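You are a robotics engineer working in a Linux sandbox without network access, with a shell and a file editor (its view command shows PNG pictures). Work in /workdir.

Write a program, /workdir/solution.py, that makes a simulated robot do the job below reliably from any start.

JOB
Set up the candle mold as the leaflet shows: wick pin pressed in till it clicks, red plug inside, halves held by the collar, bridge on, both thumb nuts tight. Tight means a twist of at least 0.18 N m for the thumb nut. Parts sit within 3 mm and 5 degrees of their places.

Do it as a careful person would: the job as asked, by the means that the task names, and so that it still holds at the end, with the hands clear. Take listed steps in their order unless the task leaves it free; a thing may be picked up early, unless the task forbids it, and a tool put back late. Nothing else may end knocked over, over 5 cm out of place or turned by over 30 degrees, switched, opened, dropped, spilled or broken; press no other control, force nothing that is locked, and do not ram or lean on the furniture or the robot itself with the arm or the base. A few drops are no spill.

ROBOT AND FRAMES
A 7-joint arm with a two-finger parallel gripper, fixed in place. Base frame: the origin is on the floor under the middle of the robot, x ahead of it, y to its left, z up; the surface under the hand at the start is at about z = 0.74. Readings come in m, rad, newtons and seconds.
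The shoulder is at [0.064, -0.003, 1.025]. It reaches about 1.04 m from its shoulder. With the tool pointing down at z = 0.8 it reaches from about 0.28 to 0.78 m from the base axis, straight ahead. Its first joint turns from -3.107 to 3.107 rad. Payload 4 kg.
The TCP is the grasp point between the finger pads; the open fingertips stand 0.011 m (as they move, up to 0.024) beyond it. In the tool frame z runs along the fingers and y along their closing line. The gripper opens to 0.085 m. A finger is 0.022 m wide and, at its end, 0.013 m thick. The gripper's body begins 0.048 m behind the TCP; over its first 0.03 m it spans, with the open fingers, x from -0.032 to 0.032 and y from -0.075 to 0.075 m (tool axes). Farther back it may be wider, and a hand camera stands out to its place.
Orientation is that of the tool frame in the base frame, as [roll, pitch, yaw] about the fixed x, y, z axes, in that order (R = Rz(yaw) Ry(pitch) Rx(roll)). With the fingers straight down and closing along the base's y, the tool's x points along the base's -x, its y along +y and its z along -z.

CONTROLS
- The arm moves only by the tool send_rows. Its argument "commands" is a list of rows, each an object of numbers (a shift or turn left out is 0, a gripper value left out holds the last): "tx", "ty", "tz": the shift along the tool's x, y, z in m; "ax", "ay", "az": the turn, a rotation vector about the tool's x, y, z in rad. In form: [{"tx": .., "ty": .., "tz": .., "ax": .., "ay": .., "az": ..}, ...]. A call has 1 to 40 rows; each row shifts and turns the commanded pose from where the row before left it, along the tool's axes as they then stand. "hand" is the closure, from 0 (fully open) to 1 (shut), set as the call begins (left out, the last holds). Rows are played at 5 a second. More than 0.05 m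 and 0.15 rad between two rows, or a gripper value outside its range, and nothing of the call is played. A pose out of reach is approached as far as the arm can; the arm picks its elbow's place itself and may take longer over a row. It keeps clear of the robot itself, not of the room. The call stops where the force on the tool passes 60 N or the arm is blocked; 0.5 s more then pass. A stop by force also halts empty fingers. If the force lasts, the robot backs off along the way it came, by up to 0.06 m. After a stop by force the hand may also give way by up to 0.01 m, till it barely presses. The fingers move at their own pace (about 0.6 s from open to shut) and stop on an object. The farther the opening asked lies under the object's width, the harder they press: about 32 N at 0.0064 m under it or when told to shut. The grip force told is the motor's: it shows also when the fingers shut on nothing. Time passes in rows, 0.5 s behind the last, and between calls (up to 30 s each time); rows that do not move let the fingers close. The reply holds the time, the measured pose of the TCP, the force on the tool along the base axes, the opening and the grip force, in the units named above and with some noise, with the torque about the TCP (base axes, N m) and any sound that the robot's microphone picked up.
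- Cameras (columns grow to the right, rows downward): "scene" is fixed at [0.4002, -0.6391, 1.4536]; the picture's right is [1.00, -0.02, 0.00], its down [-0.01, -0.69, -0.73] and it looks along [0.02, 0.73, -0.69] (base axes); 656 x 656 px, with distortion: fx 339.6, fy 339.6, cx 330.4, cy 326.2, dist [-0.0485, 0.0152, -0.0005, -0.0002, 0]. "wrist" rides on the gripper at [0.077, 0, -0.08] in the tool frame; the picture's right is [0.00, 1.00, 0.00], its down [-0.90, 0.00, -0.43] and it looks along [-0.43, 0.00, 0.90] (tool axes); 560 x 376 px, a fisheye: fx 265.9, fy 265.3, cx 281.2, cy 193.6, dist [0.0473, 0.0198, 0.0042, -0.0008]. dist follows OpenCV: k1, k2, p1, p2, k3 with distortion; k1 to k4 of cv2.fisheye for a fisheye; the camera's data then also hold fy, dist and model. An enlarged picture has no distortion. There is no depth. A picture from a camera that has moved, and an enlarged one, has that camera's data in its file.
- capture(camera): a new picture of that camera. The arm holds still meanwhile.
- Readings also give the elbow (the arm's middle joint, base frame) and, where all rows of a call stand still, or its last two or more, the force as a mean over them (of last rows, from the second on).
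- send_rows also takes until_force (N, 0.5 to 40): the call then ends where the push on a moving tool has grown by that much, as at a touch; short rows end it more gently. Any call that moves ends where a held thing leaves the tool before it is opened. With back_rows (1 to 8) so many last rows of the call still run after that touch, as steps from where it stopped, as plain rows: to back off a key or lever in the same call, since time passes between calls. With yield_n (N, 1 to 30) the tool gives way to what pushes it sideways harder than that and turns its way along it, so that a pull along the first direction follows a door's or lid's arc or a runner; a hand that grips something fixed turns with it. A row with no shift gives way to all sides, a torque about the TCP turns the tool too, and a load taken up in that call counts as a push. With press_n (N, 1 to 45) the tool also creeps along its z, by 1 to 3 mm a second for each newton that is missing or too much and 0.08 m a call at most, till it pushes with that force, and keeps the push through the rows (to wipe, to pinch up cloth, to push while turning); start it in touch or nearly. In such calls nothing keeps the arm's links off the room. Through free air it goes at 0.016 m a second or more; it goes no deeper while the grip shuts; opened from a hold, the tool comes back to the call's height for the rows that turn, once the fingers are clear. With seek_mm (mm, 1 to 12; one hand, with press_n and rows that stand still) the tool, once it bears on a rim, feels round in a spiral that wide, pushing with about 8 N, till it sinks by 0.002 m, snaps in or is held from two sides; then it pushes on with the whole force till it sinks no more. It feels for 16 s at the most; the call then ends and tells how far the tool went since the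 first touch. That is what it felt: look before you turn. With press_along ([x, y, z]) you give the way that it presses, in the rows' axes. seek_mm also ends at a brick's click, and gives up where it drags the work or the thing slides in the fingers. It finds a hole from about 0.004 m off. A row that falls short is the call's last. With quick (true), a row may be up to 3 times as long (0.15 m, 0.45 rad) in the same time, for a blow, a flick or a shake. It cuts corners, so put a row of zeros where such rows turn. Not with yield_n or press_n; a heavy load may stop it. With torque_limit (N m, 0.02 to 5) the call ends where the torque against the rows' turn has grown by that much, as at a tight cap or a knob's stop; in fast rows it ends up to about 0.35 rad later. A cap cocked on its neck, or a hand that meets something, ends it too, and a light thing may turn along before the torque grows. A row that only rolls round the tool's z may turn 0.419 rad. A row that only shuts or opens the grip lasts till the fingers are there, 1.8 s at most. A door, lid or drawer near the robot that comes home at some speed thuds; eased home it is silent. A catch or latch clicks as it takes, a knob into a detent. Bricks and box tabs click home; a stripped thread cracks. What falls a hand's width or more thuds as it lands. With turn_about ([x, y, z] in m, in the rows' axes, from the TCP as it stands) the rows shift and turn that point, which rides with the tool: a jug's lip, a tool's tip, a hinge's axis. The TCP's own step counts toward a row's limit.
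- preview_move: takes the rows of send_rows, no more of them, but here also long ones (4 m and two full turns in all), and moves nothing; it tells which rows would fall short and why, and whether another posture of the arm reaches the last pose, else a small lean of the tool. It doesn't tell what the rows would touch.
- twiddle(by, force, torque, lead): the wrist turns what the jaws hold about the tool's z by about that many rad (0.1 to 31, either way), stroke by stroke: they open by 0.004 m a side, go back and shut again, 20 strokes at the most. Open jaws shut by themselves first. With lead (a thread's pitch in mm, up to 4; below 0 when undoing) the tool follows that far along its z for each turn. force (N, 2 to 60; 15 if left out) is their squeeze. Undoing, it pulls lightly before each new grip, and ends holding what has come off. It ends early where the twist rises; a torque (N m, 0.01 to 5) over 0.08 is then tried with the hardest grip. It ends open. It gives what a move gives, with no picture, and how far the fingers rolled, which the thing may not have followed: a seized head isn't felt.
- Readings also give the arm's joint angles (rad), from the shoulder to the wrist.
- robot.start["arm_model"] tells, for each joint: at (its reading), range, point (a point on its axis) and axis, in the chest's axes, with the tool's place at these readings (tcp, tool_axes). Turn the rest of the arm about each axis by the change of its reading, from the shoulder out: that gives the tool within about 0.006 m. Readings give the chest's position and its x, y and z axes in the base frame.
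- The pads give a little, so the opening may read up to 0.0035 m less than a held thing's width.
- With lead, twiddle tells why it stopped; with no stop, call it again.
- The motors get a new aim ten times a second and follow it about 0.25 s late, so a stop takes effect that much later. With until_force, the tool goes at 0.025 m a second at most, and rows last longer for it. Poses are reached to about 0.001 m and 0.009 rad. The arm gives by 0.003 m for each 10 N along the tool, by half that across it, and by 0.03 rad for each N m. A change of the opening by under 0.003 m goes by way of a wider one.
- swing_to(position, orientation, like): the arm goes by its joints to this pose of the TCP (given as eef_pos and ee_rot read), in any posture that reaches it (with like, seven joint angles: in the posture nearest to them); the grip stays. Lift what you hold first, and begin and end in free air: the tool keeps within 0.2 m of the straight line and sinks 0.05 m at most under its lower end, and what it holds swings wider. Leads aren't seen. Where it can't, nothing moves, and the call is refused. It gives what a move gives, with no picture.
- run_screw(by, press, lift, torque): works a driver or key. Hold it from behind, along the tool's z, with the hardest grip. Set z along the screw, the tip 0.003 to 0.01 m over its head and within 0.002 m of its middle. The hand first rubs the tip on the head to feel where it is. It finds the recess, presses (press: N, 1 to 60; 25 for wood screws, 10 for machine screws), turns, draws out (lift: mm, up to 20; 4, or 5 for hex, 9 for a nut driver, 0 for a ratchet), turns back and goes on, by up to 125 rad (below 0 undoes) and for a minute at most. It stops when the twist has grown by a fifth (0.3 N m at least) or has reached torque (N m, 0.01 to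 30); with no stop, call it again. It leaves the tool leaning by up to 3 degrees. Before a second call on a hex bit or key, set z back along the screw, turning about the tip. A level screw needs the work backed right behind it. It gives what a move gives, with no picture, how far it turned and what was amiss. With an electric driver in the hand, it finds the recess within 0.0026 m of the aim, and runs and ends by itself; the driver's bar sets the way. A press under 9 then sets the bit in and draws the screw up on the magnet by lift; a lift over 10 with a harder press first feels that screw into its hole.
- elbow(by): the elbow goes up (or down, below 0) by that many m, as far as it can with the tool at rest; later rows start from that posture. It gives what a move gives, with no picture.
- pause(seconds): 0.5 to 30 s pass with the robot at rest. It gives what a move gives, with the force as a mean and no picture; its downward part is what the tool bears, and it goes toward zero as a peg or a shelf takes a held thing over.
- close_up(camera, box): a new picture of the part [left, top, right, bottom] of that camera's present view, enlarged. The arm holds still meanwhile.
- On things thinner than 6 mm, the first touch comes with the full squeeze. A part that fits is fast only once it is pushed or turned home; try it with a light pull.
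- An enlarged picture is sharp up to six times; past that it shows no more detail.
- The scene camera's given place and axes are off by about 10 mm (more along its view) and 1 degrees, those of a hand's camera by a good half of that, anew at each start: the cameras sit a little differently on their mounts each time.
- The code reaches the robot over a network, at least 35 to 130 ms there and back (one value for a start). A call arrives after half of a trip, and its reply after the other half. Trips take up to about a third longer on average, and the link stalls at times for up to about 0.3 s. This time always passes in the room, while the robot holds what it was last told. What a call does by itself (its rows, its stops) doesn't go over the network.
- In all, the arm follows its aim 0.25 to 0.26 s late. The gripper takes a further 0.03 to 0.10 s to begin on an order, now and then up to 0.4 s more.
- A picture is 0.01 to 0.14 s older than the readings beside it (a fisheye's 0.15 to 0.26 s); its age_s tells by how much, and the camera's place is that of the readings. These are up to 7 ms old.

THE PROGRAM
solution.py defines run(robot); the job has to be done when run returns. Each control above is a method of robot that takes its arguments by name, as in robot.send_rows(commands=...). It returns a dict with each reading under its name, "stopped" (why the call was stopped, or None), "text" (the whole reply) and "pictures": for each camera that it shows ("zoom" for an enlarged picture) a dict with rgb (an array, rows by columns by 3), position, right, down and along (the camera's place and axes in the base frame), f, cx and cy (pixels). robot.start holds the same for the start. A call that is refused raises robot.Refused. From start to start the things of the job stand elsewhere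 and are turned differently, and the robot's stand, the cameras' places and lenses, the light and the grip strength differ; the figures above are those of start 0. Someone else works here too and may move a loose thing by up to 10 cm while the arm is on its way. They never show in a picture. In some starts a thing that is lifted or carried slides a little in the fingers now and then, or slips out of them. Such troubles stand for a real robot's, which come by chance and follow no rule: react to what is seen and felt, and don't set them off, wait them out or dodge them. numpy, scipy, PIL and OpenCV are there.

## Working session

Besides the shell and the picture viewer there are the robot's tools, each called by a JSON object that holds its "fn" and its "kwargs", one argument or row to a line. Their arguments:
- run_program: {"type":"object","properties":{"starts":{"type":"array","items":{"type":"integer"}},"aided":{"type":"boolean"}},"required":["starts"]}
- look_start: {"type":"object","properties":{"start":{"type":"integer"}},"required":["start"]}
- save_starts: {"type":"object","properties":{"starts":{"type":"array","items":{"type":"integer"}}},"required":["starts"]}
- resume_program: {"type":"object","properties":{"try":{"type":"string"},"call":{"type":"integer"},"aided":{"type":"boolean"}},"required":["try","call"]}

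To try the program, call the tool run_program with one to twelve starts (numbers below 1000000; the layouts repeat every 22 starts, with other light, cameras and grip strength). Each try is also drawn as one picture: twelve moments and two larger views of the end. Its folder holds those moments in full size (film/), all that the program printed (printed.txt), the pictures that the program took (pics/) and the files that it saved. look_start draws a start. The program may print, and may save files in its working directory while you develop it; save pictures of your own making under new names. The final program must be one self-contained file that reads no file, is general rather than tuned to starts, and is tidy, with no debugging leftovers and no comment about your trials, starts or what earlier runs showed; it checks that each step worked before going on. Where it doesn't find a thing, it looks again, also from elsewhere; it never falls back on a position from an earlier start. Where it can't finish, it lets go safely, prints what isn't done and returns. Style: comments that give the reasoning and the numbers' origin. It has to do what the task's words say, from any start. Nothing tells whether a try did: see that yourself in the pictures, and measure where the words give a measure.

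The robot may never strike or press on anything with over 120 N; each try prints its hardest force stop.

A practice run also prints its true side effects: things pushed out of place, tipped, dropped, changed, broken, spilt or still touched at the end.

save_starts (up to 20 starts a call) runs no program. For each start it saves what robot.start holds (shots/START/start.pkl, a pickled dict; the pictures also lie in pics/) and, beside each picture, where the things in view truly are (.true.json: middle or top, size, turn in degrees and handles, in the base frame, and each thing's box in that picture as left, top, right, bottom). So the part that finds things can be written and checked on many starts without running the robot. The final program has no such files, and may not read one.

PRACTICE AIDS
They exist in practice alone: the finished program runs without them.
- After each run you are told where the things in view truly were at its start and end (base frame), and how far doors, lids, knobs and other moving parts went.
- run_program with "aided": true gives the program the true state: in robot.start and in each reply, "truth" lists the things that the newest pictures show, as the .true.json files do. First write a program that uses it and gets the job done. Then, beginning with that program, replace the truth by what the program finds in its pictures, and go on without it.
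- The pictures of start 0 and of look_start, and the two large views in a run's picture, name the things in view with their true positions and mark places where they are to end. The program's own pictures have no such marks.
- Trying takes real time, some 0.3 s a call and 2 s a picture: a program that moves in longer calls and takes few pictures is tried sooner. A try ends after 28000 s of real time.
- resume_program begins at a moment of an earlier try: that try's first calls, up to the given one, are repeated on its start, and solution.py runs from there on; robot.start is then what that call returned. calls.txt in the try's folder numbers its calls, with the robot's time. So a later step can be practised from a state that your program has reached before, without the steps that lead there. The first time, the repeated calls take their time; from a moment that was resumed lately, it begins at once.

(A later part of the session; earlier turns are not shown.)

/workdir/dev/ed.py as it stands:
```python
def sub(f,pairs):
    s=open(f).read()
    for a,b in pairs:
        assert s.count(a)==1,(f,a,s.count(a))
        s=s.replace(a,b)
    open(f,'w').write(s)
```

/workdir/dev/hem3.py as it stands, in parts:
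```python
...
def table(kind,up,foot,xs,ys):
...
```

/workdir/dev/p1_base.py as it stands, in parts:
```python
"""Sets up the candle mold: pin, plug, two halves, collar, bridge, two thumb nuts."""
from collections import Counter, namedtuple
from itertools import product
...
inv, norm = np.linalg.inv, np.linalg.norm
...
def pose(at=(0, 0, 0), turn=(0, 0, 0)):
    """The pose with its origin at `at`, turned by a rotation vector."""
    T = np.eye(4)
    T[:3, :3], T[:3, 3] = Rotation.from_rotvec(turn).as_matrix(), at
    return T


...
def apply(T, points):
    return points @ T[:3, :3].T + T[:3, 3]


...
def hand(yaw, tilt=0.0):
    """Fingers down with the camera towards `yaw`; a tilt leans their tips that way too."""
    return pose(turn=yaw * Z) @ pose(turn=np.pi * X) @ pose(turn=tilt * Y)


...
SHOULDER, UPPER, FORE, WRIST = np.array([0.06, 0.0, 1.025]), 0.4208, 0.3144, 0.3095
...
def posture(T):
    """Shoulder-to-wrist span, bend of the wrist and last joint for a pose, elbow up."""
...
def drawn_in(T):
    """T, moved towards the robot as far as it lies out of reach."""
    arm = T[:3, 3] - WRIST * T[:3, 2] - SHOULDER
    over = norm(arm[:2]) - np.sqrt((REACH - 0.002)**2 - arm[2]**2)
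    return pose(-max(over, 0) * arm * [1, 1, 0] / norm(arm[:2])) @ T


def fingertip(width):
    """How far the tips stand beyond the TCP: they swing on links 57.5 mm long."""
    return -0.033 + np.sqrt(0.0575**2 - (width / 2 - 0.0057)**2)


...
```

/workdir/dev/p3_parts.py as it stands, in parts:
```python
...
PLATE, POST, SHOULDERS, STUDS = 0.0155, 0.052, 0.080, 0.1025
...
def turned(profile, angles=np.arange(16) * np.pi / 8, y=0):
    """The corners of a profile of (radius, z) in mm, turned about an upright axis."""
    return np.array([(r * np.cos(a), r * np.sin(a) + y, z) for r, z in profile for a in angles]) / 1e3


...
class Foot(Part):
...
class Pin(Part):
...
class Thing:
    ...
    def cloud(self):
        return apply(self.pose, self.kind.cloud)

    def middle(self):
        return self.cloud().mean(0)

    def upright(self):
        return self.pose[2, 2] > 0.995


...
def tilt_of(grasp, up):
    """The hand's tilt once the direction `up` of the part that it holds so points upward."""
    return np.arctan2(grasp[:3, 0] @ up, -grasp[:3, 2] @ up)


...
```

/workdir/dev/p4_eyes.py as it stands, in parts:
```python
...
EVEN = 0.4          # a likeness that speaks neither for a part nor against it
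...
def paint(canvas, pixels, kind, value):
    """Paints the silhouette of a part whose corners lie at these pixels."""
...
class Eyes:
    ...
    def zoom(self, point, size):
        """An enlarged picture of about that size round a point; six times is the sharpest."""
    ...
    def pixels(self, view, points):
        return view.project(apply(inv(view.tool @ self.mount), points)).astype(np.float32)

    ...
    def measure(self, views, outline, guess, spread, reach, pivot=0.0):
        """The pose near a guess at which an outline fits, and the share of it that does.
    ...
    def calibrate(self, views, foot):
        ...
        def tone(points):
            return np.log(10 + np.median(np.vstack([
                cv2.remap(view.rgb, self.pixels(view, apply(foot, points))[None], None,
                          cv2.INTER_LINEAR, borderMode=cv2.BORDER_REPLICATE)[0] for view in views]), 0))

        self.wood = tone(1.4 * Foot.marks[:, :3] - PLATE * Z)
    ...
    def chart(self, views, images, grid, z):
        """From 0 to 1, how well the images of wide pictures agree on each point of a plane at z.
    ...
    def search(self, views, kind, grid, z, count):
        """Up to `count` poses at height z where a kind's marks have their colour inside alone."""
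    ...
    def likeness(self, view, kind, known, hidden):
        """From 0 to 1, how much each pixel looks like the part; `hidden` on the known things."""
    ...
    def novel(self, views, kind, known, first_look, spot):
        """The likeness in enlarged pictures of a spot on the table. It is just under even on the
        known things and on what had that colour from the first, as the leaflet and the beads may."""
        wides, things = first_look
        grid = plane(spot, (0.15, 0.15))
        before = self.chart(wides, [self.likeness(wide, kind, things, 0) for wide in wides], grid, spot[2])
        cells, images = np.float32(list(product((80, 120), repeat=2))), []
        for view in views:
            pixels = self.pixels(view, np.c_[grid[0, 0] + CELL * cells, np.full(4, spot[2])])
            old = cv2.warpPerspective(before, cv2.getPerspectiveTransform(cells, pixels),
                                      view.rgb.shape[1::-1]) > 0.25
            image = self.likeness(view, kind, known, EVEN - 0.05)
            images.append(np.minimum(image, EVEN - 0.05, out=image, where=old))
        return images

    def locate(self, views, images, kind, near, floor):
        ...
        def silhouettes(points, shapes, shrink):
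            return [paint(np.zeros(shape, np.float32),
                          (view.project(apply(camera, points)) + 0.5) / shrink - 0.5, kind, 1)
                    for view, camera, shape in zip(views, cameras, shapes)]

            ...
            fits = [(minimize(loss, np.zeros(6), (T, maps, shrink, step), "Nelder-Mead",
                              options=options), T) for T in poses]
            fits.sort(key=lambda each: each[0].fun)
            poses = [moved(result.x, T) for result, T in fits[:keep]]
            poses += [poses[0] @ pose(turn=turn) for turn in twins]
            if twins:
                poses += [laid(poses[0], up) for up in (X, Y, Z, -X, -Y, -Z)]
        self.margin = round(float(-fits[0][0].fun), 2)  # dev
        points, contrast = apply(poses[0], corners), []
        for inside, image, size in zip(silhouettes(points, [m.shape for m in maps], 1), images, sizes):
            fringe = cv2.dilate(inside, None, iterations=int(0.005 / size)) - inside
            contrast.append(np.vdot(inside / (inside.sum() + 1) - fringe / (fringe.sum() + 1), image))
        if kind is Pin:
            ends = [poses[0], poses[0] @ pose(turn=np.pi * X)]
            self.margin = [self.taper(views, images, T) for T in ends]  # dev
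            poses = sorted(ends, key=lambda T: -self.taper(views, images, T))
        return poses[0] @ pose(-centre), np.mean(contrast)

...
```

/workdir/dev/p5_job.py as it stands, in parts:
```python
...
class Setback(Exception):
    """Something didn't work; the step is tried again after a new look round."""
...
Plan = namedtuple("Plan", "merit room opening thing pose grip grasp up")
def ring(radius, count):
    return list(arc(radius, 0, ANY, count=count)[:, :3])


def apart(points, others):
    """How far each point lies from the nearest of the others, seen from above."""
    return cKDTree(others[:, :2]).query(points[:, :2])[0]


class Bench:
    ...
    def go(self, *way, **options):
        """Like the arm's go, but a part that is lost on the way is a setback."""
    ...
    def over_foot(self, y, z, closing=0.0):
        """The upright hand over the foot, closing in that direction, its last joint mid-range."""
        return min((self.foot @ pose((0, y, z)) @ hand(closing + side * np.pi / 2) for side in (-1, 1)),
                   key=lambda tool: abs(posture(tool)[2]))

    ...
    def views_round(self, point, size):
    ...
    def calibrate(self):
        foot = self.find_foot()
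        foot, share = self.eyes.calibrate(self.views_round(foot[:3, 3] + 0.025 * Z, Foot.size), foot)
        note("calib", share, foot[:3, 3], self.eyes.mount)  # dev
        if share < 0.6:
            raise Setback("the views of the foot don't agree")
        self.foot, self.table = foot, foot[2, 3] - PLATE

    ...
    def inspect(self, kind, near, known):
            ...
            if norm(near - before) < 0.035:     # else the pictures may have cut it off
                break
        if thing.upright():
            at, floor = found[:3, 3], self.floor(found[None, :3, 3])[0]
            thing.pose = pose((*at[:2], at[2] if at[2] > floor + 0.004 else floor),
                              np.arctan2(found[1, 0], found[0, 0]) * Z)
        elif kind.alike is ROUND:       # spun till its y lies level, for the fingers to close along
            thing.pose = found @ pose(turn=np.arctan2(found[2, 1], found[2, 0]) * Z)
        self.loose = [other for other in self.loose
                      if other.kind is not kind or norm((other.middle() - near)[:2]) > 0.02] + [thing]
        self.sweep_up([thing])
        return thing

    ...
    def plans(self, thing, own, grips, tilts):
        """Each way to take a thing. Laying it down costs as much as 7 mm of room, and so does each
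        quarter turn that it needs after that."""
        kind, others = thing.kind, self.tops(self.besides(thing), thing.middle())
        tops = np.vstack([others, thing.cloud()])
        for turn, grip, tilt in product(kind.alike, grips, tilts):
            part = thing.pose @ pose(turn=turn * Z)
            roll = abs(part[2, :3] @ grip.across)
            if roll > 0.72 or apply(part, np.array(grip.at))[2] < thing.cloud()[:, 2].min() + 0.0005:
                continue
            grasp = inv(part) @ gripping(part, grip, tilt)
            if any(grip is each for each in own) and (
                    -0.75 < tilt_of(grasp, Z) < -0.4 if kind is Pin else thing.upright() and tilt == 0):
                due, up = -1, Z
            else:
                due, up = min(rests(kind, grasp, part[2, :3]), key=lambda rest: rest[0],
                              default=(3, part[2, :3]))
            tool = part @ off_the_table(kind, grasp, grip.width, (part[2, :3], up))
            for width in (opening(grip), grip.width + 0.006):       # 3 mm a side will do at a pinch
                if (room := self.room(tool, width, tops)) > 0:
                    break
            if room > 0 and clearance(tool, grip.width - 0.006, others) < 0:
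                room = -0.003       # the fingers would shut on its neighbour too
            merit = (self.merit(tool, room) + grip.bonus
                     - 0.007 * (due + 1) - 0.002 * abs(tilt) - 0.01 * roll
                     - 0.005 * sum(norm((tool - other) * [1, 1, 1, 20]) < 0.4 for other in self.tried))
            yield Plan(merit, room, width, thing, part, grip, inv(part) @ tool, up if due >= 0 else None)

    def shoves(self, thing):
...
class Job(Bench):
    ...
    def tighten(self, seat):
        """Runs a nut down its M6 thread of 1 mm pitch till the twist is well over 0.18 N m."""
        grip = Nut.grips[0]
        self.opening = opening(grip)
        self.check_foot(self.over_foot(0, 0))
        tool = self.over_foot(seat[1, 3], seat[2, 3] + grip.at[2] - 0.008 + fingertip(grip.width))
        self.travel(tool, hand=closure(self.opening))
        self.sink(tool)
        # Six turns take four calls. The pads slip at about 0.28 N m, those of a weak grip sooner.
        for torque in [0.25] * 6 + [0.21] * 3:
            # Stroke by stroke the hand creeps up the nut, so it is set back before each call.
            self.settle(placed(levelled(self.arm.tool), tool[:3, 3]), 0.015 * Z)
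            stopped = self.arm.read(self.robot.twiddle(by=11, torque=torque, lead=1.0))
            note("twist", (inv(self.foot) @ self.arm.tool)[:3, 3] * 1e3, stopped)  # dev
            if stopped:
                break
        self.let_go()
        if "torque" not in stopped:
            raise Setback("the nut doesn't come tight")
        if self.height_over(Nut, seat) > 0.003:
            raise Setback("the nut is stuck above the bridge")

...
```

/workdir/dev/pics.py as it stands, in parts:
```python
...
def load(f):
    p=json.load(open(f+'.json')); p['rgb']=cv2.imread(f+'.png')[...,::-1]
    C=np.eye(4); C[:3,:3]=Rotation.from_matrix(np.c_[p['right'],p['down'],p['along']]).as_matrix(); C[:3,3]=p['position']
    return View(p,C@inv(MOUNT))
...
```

```bash
cd /workdir/dev; mkdir -p v5; cp p*.py v5/; awk 'length>100 && !/# dev$/ {print FILENAME":"FNR": "$0}' p1_base.py p2_fit.py p3_parts.py p4_eyes.py p5_job.py
```

```text
p2_fit.py:68:     offset = steps[best + 2] + 0.25 * (before - after) / np.minimum(before - 2 * peak + after, -1e-6)
p3_parts.py:21:     return np.array([(r * np.cos(a), r * np.sin(a) + y, z) for r, z in profile for a in angles]) / 1e3
p3_parts.py:181:     catches = [grip for x in (-0.04, 0, 0.04) for y, across, width in ((0, Y, 0.020), (0.011, Z, 0.012))
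p4_eyes.py:81:                           cv2.INTER_LINEAR, borderMode=cv2.BORDER_REPLICATE)[0] for view in views]), 0))
p4_eyes.py:169:             paint(mask, self.pixels(view, apply(thing.pose, thing.kind.corners)), thing.kind, 2 - shows)
p4_eyes.py:184:         known things and on what had that colour from the first, as the leaflet and the beads may."""
p4_eyes.py:187:         before = self.chart(wides, [self.likeness(wide, kind, things, 0) for wide in wides], grid, spot[2])
p4_eyes.py:198:         """The pose near a point at which the part's silhouette best covers its likeness in all views.
p4_eyes.py:257:         for inside, image, size in zip(silhouettes(points, [m.shape for m in maps], 1), images, sizes):
p4_eyes.py:259:             contrast.append(np.vdot(inside / (inside.sum() + 1) - fringe / (fringe.sum() + 1), image))
p4_eyes.py:274:             widths = (cv2.remap(image, self.pixels(view, probes), None, cv2.INTER_LINEAR) > EVEN).sum(1)
p5_job.py:10:     """A part has left the fingers. That comes by chance, and is no sign that the step can't work."""
p5_job.py:42:         self.held = self.hold = self.plan = None    # a thing, its pose in the hand, how it was taken
p5_job.py:94:         stopped = self.go(*[drawn_in(pose(z * Z) @ goal) for z in heights], step=0.005, until_force=4)
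p5_job.py:126:         camera = np.array([SHOULDER[0] + radius * np.cos(az), radius * np.sin(az), self.table + height])
p5_job.py:130:         """The hand aloft, turned like `tool`, where it sees a point past the fingers and their load."""
p5_job.py:138:         return min((self.foot @ pose((0, y, z)) @ hand(closing + side * np.pi / 2) for side in (-1, 1)),
p5_job.py:173:         foot, share = self.eyes.calibrate(self.views_round(foot[:3, 3] + 0.025 * Z, Foot.size), foot)
p5_job.py:180:         """The foot stands loose, so it is measured anew before each step, with the hand so turned."""
p5_job.py:185:                 self.eyes.measure([view], Foot.plate, self.foot, [reach, reach, 0, 0, 0, 10 * reach],
p5_job.py:198:         return self.table + PLATE * (abs(apply(inv(self.foot), points)[:, :2]) < (0.05, 0.075)).all(1)
p5_job.py:223:         """Eight wide pictures, from other places after each miss, give the parts that stand upright."""
p5_job.py:234:             found = self.eyes.search(views, kind, grid, self.table + 0.006 * (kind is Pin), count + 2)
p5_job.py:250:         self.clutter = np.vstack([self.clutter, *[ring(0.024, 16) + hole + 0.012 * Z for hole in holes]])
p5_job.py:273:             images = self.eyes.novel(views, kind, known, self.first_look, np.r_[near[:2], self.table])
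p5_job.py:281:                 edged, share = self.eyes.measure(views, kind.outline, found, [0.002] * 3 + [0.05] * 3,
p5_job.py:303:                       if other.kind is not kind or norm((other.middle() - near)[:2]) > 0.02] + [thing]
p5_job.py:329:         on_foot = [thing for thing in sure if apart(thing.cloud(), self.foot[None, :3, 3]).min() < 0.045]
p5_job.py:335:         views = views or [self.eyes.zoom(apply(thing.pose, 0.7 * kind.height * Z), kind.size + 2 * reach)]
p5_job.py:338:             views, kind.outline, thing.pose, [along, reach, 0, lean, lean, 0.1 * (len(kind.turns) > 1)],
p5_job.py:371:             if roll > 0.72 or apply(part, np.array(grip.at))[2] < thing.cloud()[:, 2].min() + 0.0005:
p5_job.py:375:                     -0.75 < tilt_of(grasp, Z) < -0.4 if kind is Pin else thing.upright() and tilt == 0):
p5_job.py:388:                      - 0.005 * sum(norm((tool - other) * [1, 1, 1, 20]) < 0.4 for other in self.tried))
p5_job.py:389:             yield Plan(merit, room, width, thing, part, grip, inv(part) @ tool, up if due >= 0 else None)
p5_job.py:396:         walls = others[abs(others[:, 2] - low - 0.021) < 0.019]     # 2 to 40 mm up from its underside
p5_job.py:400:             if min(apart(cloud + along * way, walls).min() for along in (0.015, 0.03, 0.05)) < 0.003:
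p5_job.py:433:         """Takes a part in one of its own grips. One that has fallen over, is hemmed in or stands too
p5_job.py:562:         """Carries the part to above its seat on the foot. Gives the seat, turned to suit the hand."""
p5_job.py:586:         """Lowers the part from `start` to `end` above its seat, trying beside wherever it catches."""
p5_job.py:611:         fits = [self.eyes.measure(views, kind.seated, pose(lift * Z) @ part, spread, 0.003, kind.height)
p5_job.py:621:         """The views tell heights to 1.5 mm; a part that is caught on a rim stays 5 mm up or more."""
p5_job.py:654:         found, share = self.eyes.measure(views, Pin.upper_end, base, [0, 0, 0, 0.04, 0.04, 0], 0.006)
p5_job.py:667:             pinch = self.over_foot(0, 0.094 + fingertip(0.005), np.arctan2(self.tip[1], self.tip[0]))
p5_job.py:678:         # Over the tip first, then down the middle till the palm nears the tip; from there it slides.
```

```bash
cd /workdir/dev; cat > /tmp/e.py <<'EOF'
from ed import sub
sub('p1_base.py',[('''from collections import Counter''','''import re
from collections import Counter''')])
sub('p2_fit.py',[('''    offset = steps[best + 2] + 0.25 * (before - after) / np.minimum(before - 2 * peak + after, -1e-6)
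''','''    bend = np.minimum(before - 2 * peak + after, -1e-6)
    offset = steps[best + 2] + 0.25 * (before - after) / bend       # the top of a parabola
''')])
sub('p3_parts.py',[('''    return np.array([(r * np.cos(a), r * np.sin(a) + y, z) for r, z in profile for a in angles]) / 1e3
''','''    corners = [(r * np.cos(a), r * np.sin(a) + y, z) for r, z in profile for a in angles]
    return np.array(corners) / 1e3
'''),
('''    catches = [grip for x in (-0.04, 0, 0.04) for y, across, width in ((0, Y, 0.020), (0.011, Z, 0.012))
''','''    catches = [grip for x in (-0.04, 0, 0.04)
               for y, across, width in ((0, Y, 0.020), (0.011, Z, 0.012))
''')])
sub('p4_eyes.py',[('''            return np.log(10 + np.median(np.vstack([
                cv2.remap(view.rgb, self.pixels(view, apply(foot, points))[None], None,
                          cv2.INTER_LINEAR, borderMode=cv2.BORDER_REPLICATE)[0] for view in views]), 0))
''','''            samples = [cv2.remap(view.rgb, self.pixels(view, apply(foot, points))[None], None,
                                 cv2.INTER_LINEAR, borderMode=cv2.BORDER_REPLICATE)[0]
                       for view in views]
            return np.log(10 + np.median(np.vstack(samples), 0))
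'''),
('''            paint(mask, self.pixels(view, apply(thing.pose, thing.kind.corners)), thing.kind, 2 - shows)
''','''            corners = self.pixels(view, apply(thing.pose, thing.kind.corners))
            paint(mask, corners, thing.kind, 1 if shows else 2)
'''),
('''        """The likeness in enlarged pictures of a spot on the table. It is just under even on the
        known things and on what had that colour from the first, as the leaflet and the beads may."""
''','''        """The likeness in enlarged pictures of a spot on the table.

        It is just under even on the known things, and on what had that colour from the first, as
        the leaflet and the beads may.
        """
'''),
('''        before = self.chart(wides, [self.likeness(wide, kind, things, 0) for wide in wides], grid, spot[2])
''','''        firsts = [self.likeness(wide, kind, things, 0) for wide in wides]
        before = self.chart(wides, firsts, grid, spot[2])
'''),
('''        """The pose near a point at which the part's silhouette best covers its likeness in all views.
''','''        """The pose near a point at which the part's silhouette best covers its likeness.
'''),
('''        points, contrast = apply(poses[0], corners), []
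        for inside, image, size in zip(silhouettes(points, [m.shape for m in maps], 1), images, sizes):
            fringe = cv2.dilate(inside, None, iterations=int(0.005 / size)) - inside
            contrast.append(np.vdot(inside / (inside.sum() + 1) - fringe / (fringe.sum() + 1), image))
''','''        insides, contrast = silhouettes(apply(poses[0], corners), [m.shape for m in maps], 1), []
        for inside, image, size in zip(insides, images, sizes):
            fringe = cv2.dilate(inside, None, iterations=int(0.005 / size)) - inside
            weights = inside / (inside.sum() + 1) - fringe / (fringe.sum() + 1)
            contrast.append(np.vdot(weights, image))
'''),
('''            widths = (cv2.remap(image, self.pixels(view, probes), None, cv2.INTER_LINEAR) > EVEN).sum(1)
''','''            cuts = cv2.remap(image, self.pixels(view, probes), None, cv2.INTER_LINEAR)
            widths = (cuts > EVEN).sum(1)
''')])
sub('p5_job.py',[
('''    """A part has left the fingers. That comes by chance, and is no sign that the step can't work."""''',
 '''    """A part has left the fingers. That comes by chance; it is no sign that the step can't work."""'''.replace("That comes by chance; it is no sign","That is chance, and no sign")),
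('''        self.held = self.hold = self.plan = None    # a thing, its pose in the hand, how it was taken
''','''        self.held = self.hold = self.plan = None    # a thing, its pose in the hand, its Plan
'''),
('''        stopped = self.go(*[drawn_in(pose(z * Z) @ goal) for z in heights], step=0.005, until_force=4)
''','''        way = [drawn_in(pose(z * Z) @ goal) for z in heights]
        stopped = self.go(*way, step=0.005, until_force=4)
'''),
('''        camera = np.array([SHOULDER[0] + radius * np.cos(az), radius * np.sin(az), self.table + height])
''','''        camera = (SHOULDER[0] + radius * np.cos(az), radius * np.sin(az), self.table + height)
'''),
('''        """The hand aloft, turned like `tool`, where it sees a point past the fingers and their load."""''',
 '''        """The hand aloft, turned like `tool`, where it sees a point past the fingers and load."""'''),
('''        return min((self.foot @ pose((0, y, z)) @ hand(closing + side * np.pi / 2) for side in (-1, 1)),
                   key=lambda tool: abs(posture(tool)[2]))
''','''        tools = [self.foot @ pose((0, y, z)) @ hand(closing + side * np.pi / 2) for side in (-1, 1)]
        return min(tools, key=lambda tool: abs(posture(tool)[2]))
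'''),
('''        foot, share = self.eyes.calibrate(self.views_round(foot[:3, 3] + 0.025 * Z, Foot.size), foot)
''','''        views = self.views_round(foot[:3, 3] + 0.025 * Z, Foot.size)
        foot, share = self.eyes.calibrate(views, foot)
'''),
('''        """The foot stands loose, so it is measured anew before each step, with the hand so turned."""''',
 '''        """The foot stands loose, so it is measured before each step, with the hand so turned."""'''),
('''                self.eyes.measure([view], Foot.plate, self.foot, [reach, reach, 0, 0, 0, 10 * reach],
                                  reach) for reach in (0.002, 0.015))
''','''                self.eyes.measure([view], Foot.plate, self.foot, reach * np.r_[1, 1, 0, 0, 0, 10],
                                  reach) for reach in (0.002, 0.015))
'''),
('''        return self.table + PLATE * (abs(apply(inv(self.foot), points)[:, :2]) < (0.05, 0.075)).all(1)
''','''        on_plate = (abs(apply(inv(self.foot), points)[:, :2]) < (0.05, 0.075)).all(1)
        return self.table + PLATE * on_plate
'''),
('''        """Eight wide pictures, from other places after each miss, give the parts that stand upright."""''',
 '''        """Eight wide pictures, from other places after each miss, give the parts that stand."""'''),
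('''            found = self.eyes.search(views, kind, grid, self.table + 0.006 * (kind is Pin), count + 2)
''','''            z = self.table + 0.006 * (kind is Pin)
            found = self.eyes.search(views, kind, grid, z, count + 2)
'''),
('''        self.clutter = np.vstack([self.clutter, *[ring(0.024, 16) + hole + 0.012 * Z for hole in holes]])
''','''        blocks = [ring(0.024, 16) + hole + 0.012 * Z for hole in holes]     # the pin's wooden one
        self.clutter = np.vstack([self.clutter, *blocks])
'''),
('''            images = self.eyes.novel(views, kind, known, self.first_look, np.r_[near[:2], self.table])
''','''            spot = np.r_[near[:2], self.table]
            images = self.eyes.novel(views, kind, known, self.first_look, spot)
'''),
('''                edged, share = self.eyes.measure(views, kind.outline, found, [0.002] * 3 + [0.05] * 3,
                                                 0.004, kind.height / 2)
''','''                edged, share = self.eyes.measure(
                    views, kind.outline, found, [0.002] * 3 + [0.05] * 3, 0.004, kind.height / 2)
'''),
('''        self.loose = [other for other in self.loose
                      if other.kind is not kind or norm((other.middle() - near)[:2]) > 0.02] + [thing]
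''','''        self.loose = [other for other in self.loose
                      if other.kind is not kind or norm((other.middle() - near)[:2]) > 0.02]
        self.loose.append(thing)
'''),
('''        on_foot = [thing for thing in sure if apart(thing.cloud(), self.foot[None, :3, 3]).min() < 0.045]
''','''        on_foot = [thing for thing in sure
                   if apart(thing.cloud(), self.foot[None, :3, 3]).min() < 0.045]
'''),
('''        views = views or [self.eyes.zoom(apply(thing.pose, 0.7 * kind.height * Z), kind.size + 2 * reach)]
        along = 0.0003 if kind is Pin and not lean else reach
        found, share = self.eyes.measure(
            views, kind.outline, thing.pose, [along, reach, 0, lean, lean, 0.1 * (len(kind.turns) > 1)],
            reach, kind.height / 2)
''','''        aim = apply(thing.pose, 0.7 * kind.height * Z)
        views = views or [self.eyes.zoom(aim, kind.size + 2 * reach)]
        along = 0.0003 if kind is Pin and not lean else reach   # one view doesn't tell its distance
        spread = [along, reach, 0, lean, lean, 0.1 * (len(kind.turns) > 1)]
        found, share = self.eyes.measure(
            views, kind.outline, thing.pose, spread, reach, kind.height / 2)
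'''),
('''        tops = np.vstack([others, thing.cloud()])
        for turn, grip, tilt in product(kind.alike, grips, tilts):
''','''        tops, low = np.vstack([others, thing.cloud()]), thing.cloud()[:, 2].min()
        for turn, grip, tilt in product(kind.alike, grips, tilts):
'''),
('''            if roll > 0.72 or apply(part, np.array(grip.at))[2] < thing.cloud()[:, 2].min() + 0.0005:
''','''            if roll > 0.72 or apply(part, np.array(grip.at))[2] < low + 0.0005:
'''),
('''            if any(grip is each for each in own) and (
                    -0.75 < tilt_of(grasp, Z) < -0.4 if kind is Pin else thing.upright() and tilt == 0):
''','''            if any(grip is each for each in own) and (
                    -0.75 < tilt_of(grasp, Z) < -0.4 if kind is Pin
                    else thing.upright() and tilt == 0):
'''),
('''            merit = (self.merit(tool, room) + grip.bonus
                     - 0.007 * (due + 1) - 0.002 * abs(tilt) - 0.01 * roll
                     - 0.005 * sum(norm((tool - other) * [1, 1, 1, 20]) < 0.4 for other in self.tried))
            yield Plan(merit, room, width, thing, part, grip, inv(part) @ tool, up if due >= 0 else None)
''','''            failed = sum(norm((tool - other) * [1, 1, 1, 20]) < 0.4 for other in self.tried)
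            merit = (self.merit(tool, room) + grip.bonus
                     - 0.007 * (due + 1) - 0.002 * abs(tilt) - 0.01 * roll - 0.005 * failed)
            yield Plan(merit, room, width, thing, part, grip, inv(part) @ tool,
                       up if due >= 0 else None)
'''),
('''        walls = others[abs(others[:, 2] - low - 0.021) < 0.019]     # 2 to 40 mm up from its underside
''','''        walls = others[abs(others[:, 2] - low - 0.021) < 0.019]     # 2 to 40 mm over its underside
'''),
('''            if min(apart(cloud + along * way, walls).min() for along in (0.015, 0.03, 0.05)) < 0.003:
''','''            if any(apart(cloud + by * way, walls).min() < 0.003 for by in (0.015, 0.03, 0.05)):
'''),
('''        """Takes a part in one of its own grips. One that has fallen over, is hemmed in or stands too
        far off is first turned and laid down where the hand gets at it."""
''','''        """Takes a part in one of its own grips. One that has fallen over, is hemmed in or stands
        too far off is first turned and laid down where the hand gets at it."""
'''),
('''        """Carries the part to above its seat on the foot. Gives the seat, turned to suit the hand."""''',
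 '''        """Carries the part to above its seat. Gives the seat, turned to suit the hand."""'''),
('''        """Lowers the part from `start` to `end` above its seat, trying beside wherever it catches."""''',
 '''        """Lowers the part from `start` to `end` above its seat, trying beside if it catches."""'''),
('''        fits = [self.eyes.measure(views, kind.seated, pose(lift * Z) @ part, spread, 0.003, kind.height)
                for lift in (0, 0.003, 0.006)]      # a nut stays 6 mm up till it is turned
''','''        guesses = [pose(lift * Z) @ part for lift in (0, 0.003, 0.006)]     # a nut starts 6 mm up
        fits = [self.eyes.measure(views, kind.seated, guess, spread, 0.003, kind.height)
                for guess in guesses]
'''),
('''        """The views tell heights to 1.5 mm; a part that is caught on a rim stays 5 mm up or more."""''',
 '''        """The views tell heights to 1.5 mm; a part caught on a rim stays 5 mm up or more."""'''),
('''        found, share = self.eyes.measure(views, Pin.upper_end, base, [0, 0, 0, 0.04, 0.04, 0], 0.006)
''','''        spread = [0, 0, 0, 0.04, 0.04, 0]
        found, share = self.eyes.measure(views, Pin.upper_end, base, spread, 0.006)
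'''),
('''            pinch = self.over_foot(0, 0.094 + fingertip(0.005), np.arctan2(self.tip[1], self.tip[0]))
''','''            lean = np.arctan2(self.tip[1], self.tip[0])
            pinch = self.over_foot(0, 0.094 + fingertip(0.005), lean)
'''),
('''        # Over the tip first, then down the middle till the palm nears the tip; from there it slides.
''','''        # Over the tip first, then down the middle till the palm nears the tip; the rest it slides.
'''),
('''        if "torque" not in stopped:
            raise Setback("the nut doesn't come tight")
''','''        slipped = re.search(r"([\\d.]+) N m", stopped)       # it tells the twist if the pads slip
        if "torque" not in stopped and not (slipped and float(slipped[1]) >= 0.21):
            raise Setback("the nut doesn't come tight")
'''),
])
EOF
python3 /tmp/e.py 2>&1 || PYTHONPATH=. python3 /tmp/e.py; awk 'length>100 && !/# dev$/ {print FILENAME":"FNR": "$0}' p1_base.py p2_fit.py p3_parts.py p4_eyes.py p5_job.py; ./build.sh final; python3 -m pyflakes ../solution.py 2>&1 | head; grep -n "margin\|note(" ../solution.py
```

```text
Traceback (most recent call last):
  File "/tmp/e.py", line 1, in <module>
    from ed import sub
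ModuleNotFoundError: No module named 'ed'
1663 ../solution.py
python3.13: No module named pyflakes
```

```bash
cd /workdir/dev; head -30 mock.py; nproc; time python3 mock.py 2>&1 | tail -30
```

```text
import sys,json,glob,pickle
import numpy as np
np.set_printoptions(precision=3,suppress=True,linewidth=200)
LOG=[]
def note(*a):
    if a[0] in('take',): LOG.append('%s m=%.1f r=%.3f tilt=%.2f w=%.0f%s'%(a[1],a[2]*1e3,norm(a[3][:2]-SHOULDER[:2]),a[5],a[6].width*1e3,'' if a[7] is None else ' up=%s'%a[7].round(1)))
    if a[0]=='shove': LOG.append('SHOVE m=0 '+a[1])
    if a[0]=='setback': LOG.append('SETBACK m=0 '+a[2])
for f in('p1_base','p2_fit','p3_parts','p4_eyes','p5_job'): exec(open(f+'.py').read())
K={'mold plug':Plug,'mold half':Half,'mold collar':Collar,'wick bridge':Bridge,'thumb nut':Nut,'wick pin':Pin,'mold foot':Foot}
class Fake:
    Refused=ValueError
    def __init__(s): s.T=placed(hand(np.pi),np.array([.3175,.3326,.987])); s.w=.085; s.t=0; s.start=s.r()
    def r(s,**k): return {'eef_pos':s.T[:3,3],'ee_rot':Rotation.from_matrix(s.T[:3,:3]).as_euler('xyz'),'gripper_width':s.w,'stopped':None,'text':'heard: snap' if any(f.function=='press_pin' for f in inspect.stack(0)) else '','ft_force':[0,0,0],'joint angles':[azimuth(s.T[:3,3]),0,0,0,0,0,posture(s.T)[2]],**k}
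    def send_rows(s,commands,hand=None,**k):
        assert 0<len(commands)<=40
        for c in commands:
            v=[c.get(n,0) for n in('tx','ty','tz','ax','ay','az')]; assert norm(v[:3])<=.05 and norm(v[3:])<=.15
            s.T=s.T@pose(v[:3],v[3:]); sp,b,j=posture(s.T); s.t+=.2
            if sp>.7345 or not .15<b<2.15 or abs(j)>3.0:
                m='  !! posture %.3f %.2f %.2f in %s'%(sp,b,j,[f.function for f in inspect.stack(0)[2:7]])
                if not LOG or LOG[-1][-30:]!=m[-30:]: LOG.append(m)
        s.t+=.8
        if hand is not None:
            s.w=OPEN*(1-hand)
            if hand==1: s.w=next((f.frame.f_locals['plan'].grip.width for f in inspect.stack(0) if f.function=='take'),.005)
        return s.r()
    def twiddle(s,**k): return s.r(stopped='torque')
import inspect
Eyes.wide=lambda s:None; Eyes.zoom=lambda s,*a:None
2
7 The mold is set up.
   t=447 wick pin m=6.1 r=0.766 tilt=-0.50 w=5 | mold half m=7.4 r=0.662 tilt=0.00 w=46 | bridge m=7.5 r=0.603 tilt=0.00 w=20
8 The mold is set up.
   t=454 wick pin m=6.1 r=0.762 tilt=-0.50 w=5 | bridge m=7.2 r=0.619 tilt=0.00 w=20
9 The mold is set up.
   t=451 wick pin m=5.9 r=0.835 tilt=-0.50 w=5 | red plug m=7.6 r=0.612 tilt=0.00 w=37 | bridge m=7.6 r=0.666 tilt=0.00 w=20
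10 The mold is set up.
   t=449 wick pin m=6.2 r=0.740 tilt=-0.50 w=5 | bridge m=7.4 r=0.674 tilt=0.00 w=20 | thumb nut m=7.7 r=0.531 tilt=0.00 w=28
11 The mold is set up.
   t=451 wick pin m=6.1 r=0.766 tilt=-0.50 w=5 | bridge m=7.7 r=0.687 tilt=0.00 w=20 | thumb nut m=6.8 r=0.583 tilt=0.00 w=28
12 The mold is set up.
   t=453 wick pin m=6.3 r=0.697 tilt=-0.50 w=5 | red plug m=7.9 r=0.519 tilt=0.00 w=37 | bridge m=7.9 r=0.708 tilt=0.00 w=20
13 The mold is set up.
   t=457 wick pin m=6.2 r=0.740 tilt=-0.50 w=5 | bridge m=7.4 r=0.649 tilt=0.00 w=20
14 The mold is set up.
   t=443 wick pin m=6.1 r=0.766 tilt=-0.50 w=5 | red plug m=7.8 r=0.583 tilt=0.00 w=37 | bridge m=7.6 r=0.694 tilt=0.00 w=20 | thumb nut m=7.8 r=0.568 tilt=0.00 w=28
15 The mold is set up.
   t=448 wick pin m=6.1 r=0.784 tilt=-0.50 w=5 | bridge m=7.3 r=0.683 tilt=0.00 w=20
16 The mold is set up.
   t=448 wick pin m=6.3 r=0.717 tilt=-0.50 w=5 | bridge m=5.6 r=0.638 tilt=0.00 w=20
17 The mold is set up.
   t=445 wick pin m=6.3 r=0.717 tilt=-0.50 w=5 | bridge m=7.8 r=0.656 tilt=0.00 w=20
18 The mold is set up.
   t=459 wick pin m=6.3 r=0.697 tilt=-0.50 w=5 | bridge m=7.6 r=0.657 tilt=0.00 w=20
19 The mold is set up.
   t=447 wick pin m=6.3 r=0.717 tilt=-0.50 w=5 | red plug m=7.8 r=0.589 tilt=0.00 w=37 | bridge m=7.2 r=0.624 tilt=0.00 w=20
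20 The mold is set up.
   t=444 wick pin m=5.7 r=0.855 tilt=-0.50 w=5 | mold half m=7.3 r=0.509 tilt=0.00 w=46 | mold half m=7.3 r=0.563 tilt=0.00 w=46
21 The mold is set up.
   t=492 wick pin m=6.2 r=0.740 tilt=-0.50 w=5 | mold half m=1.8 r=0.716 tilt=-0.20 w=46 up=[0. 0. 1.] | collar m=7.8 r=0.563 tilt=0.00 w=58 | bridge m=7.8 r=0.707 tilt=0.00 w=20
real	2m29.766s
user	2m27.847s
sys	0m0.818s
```

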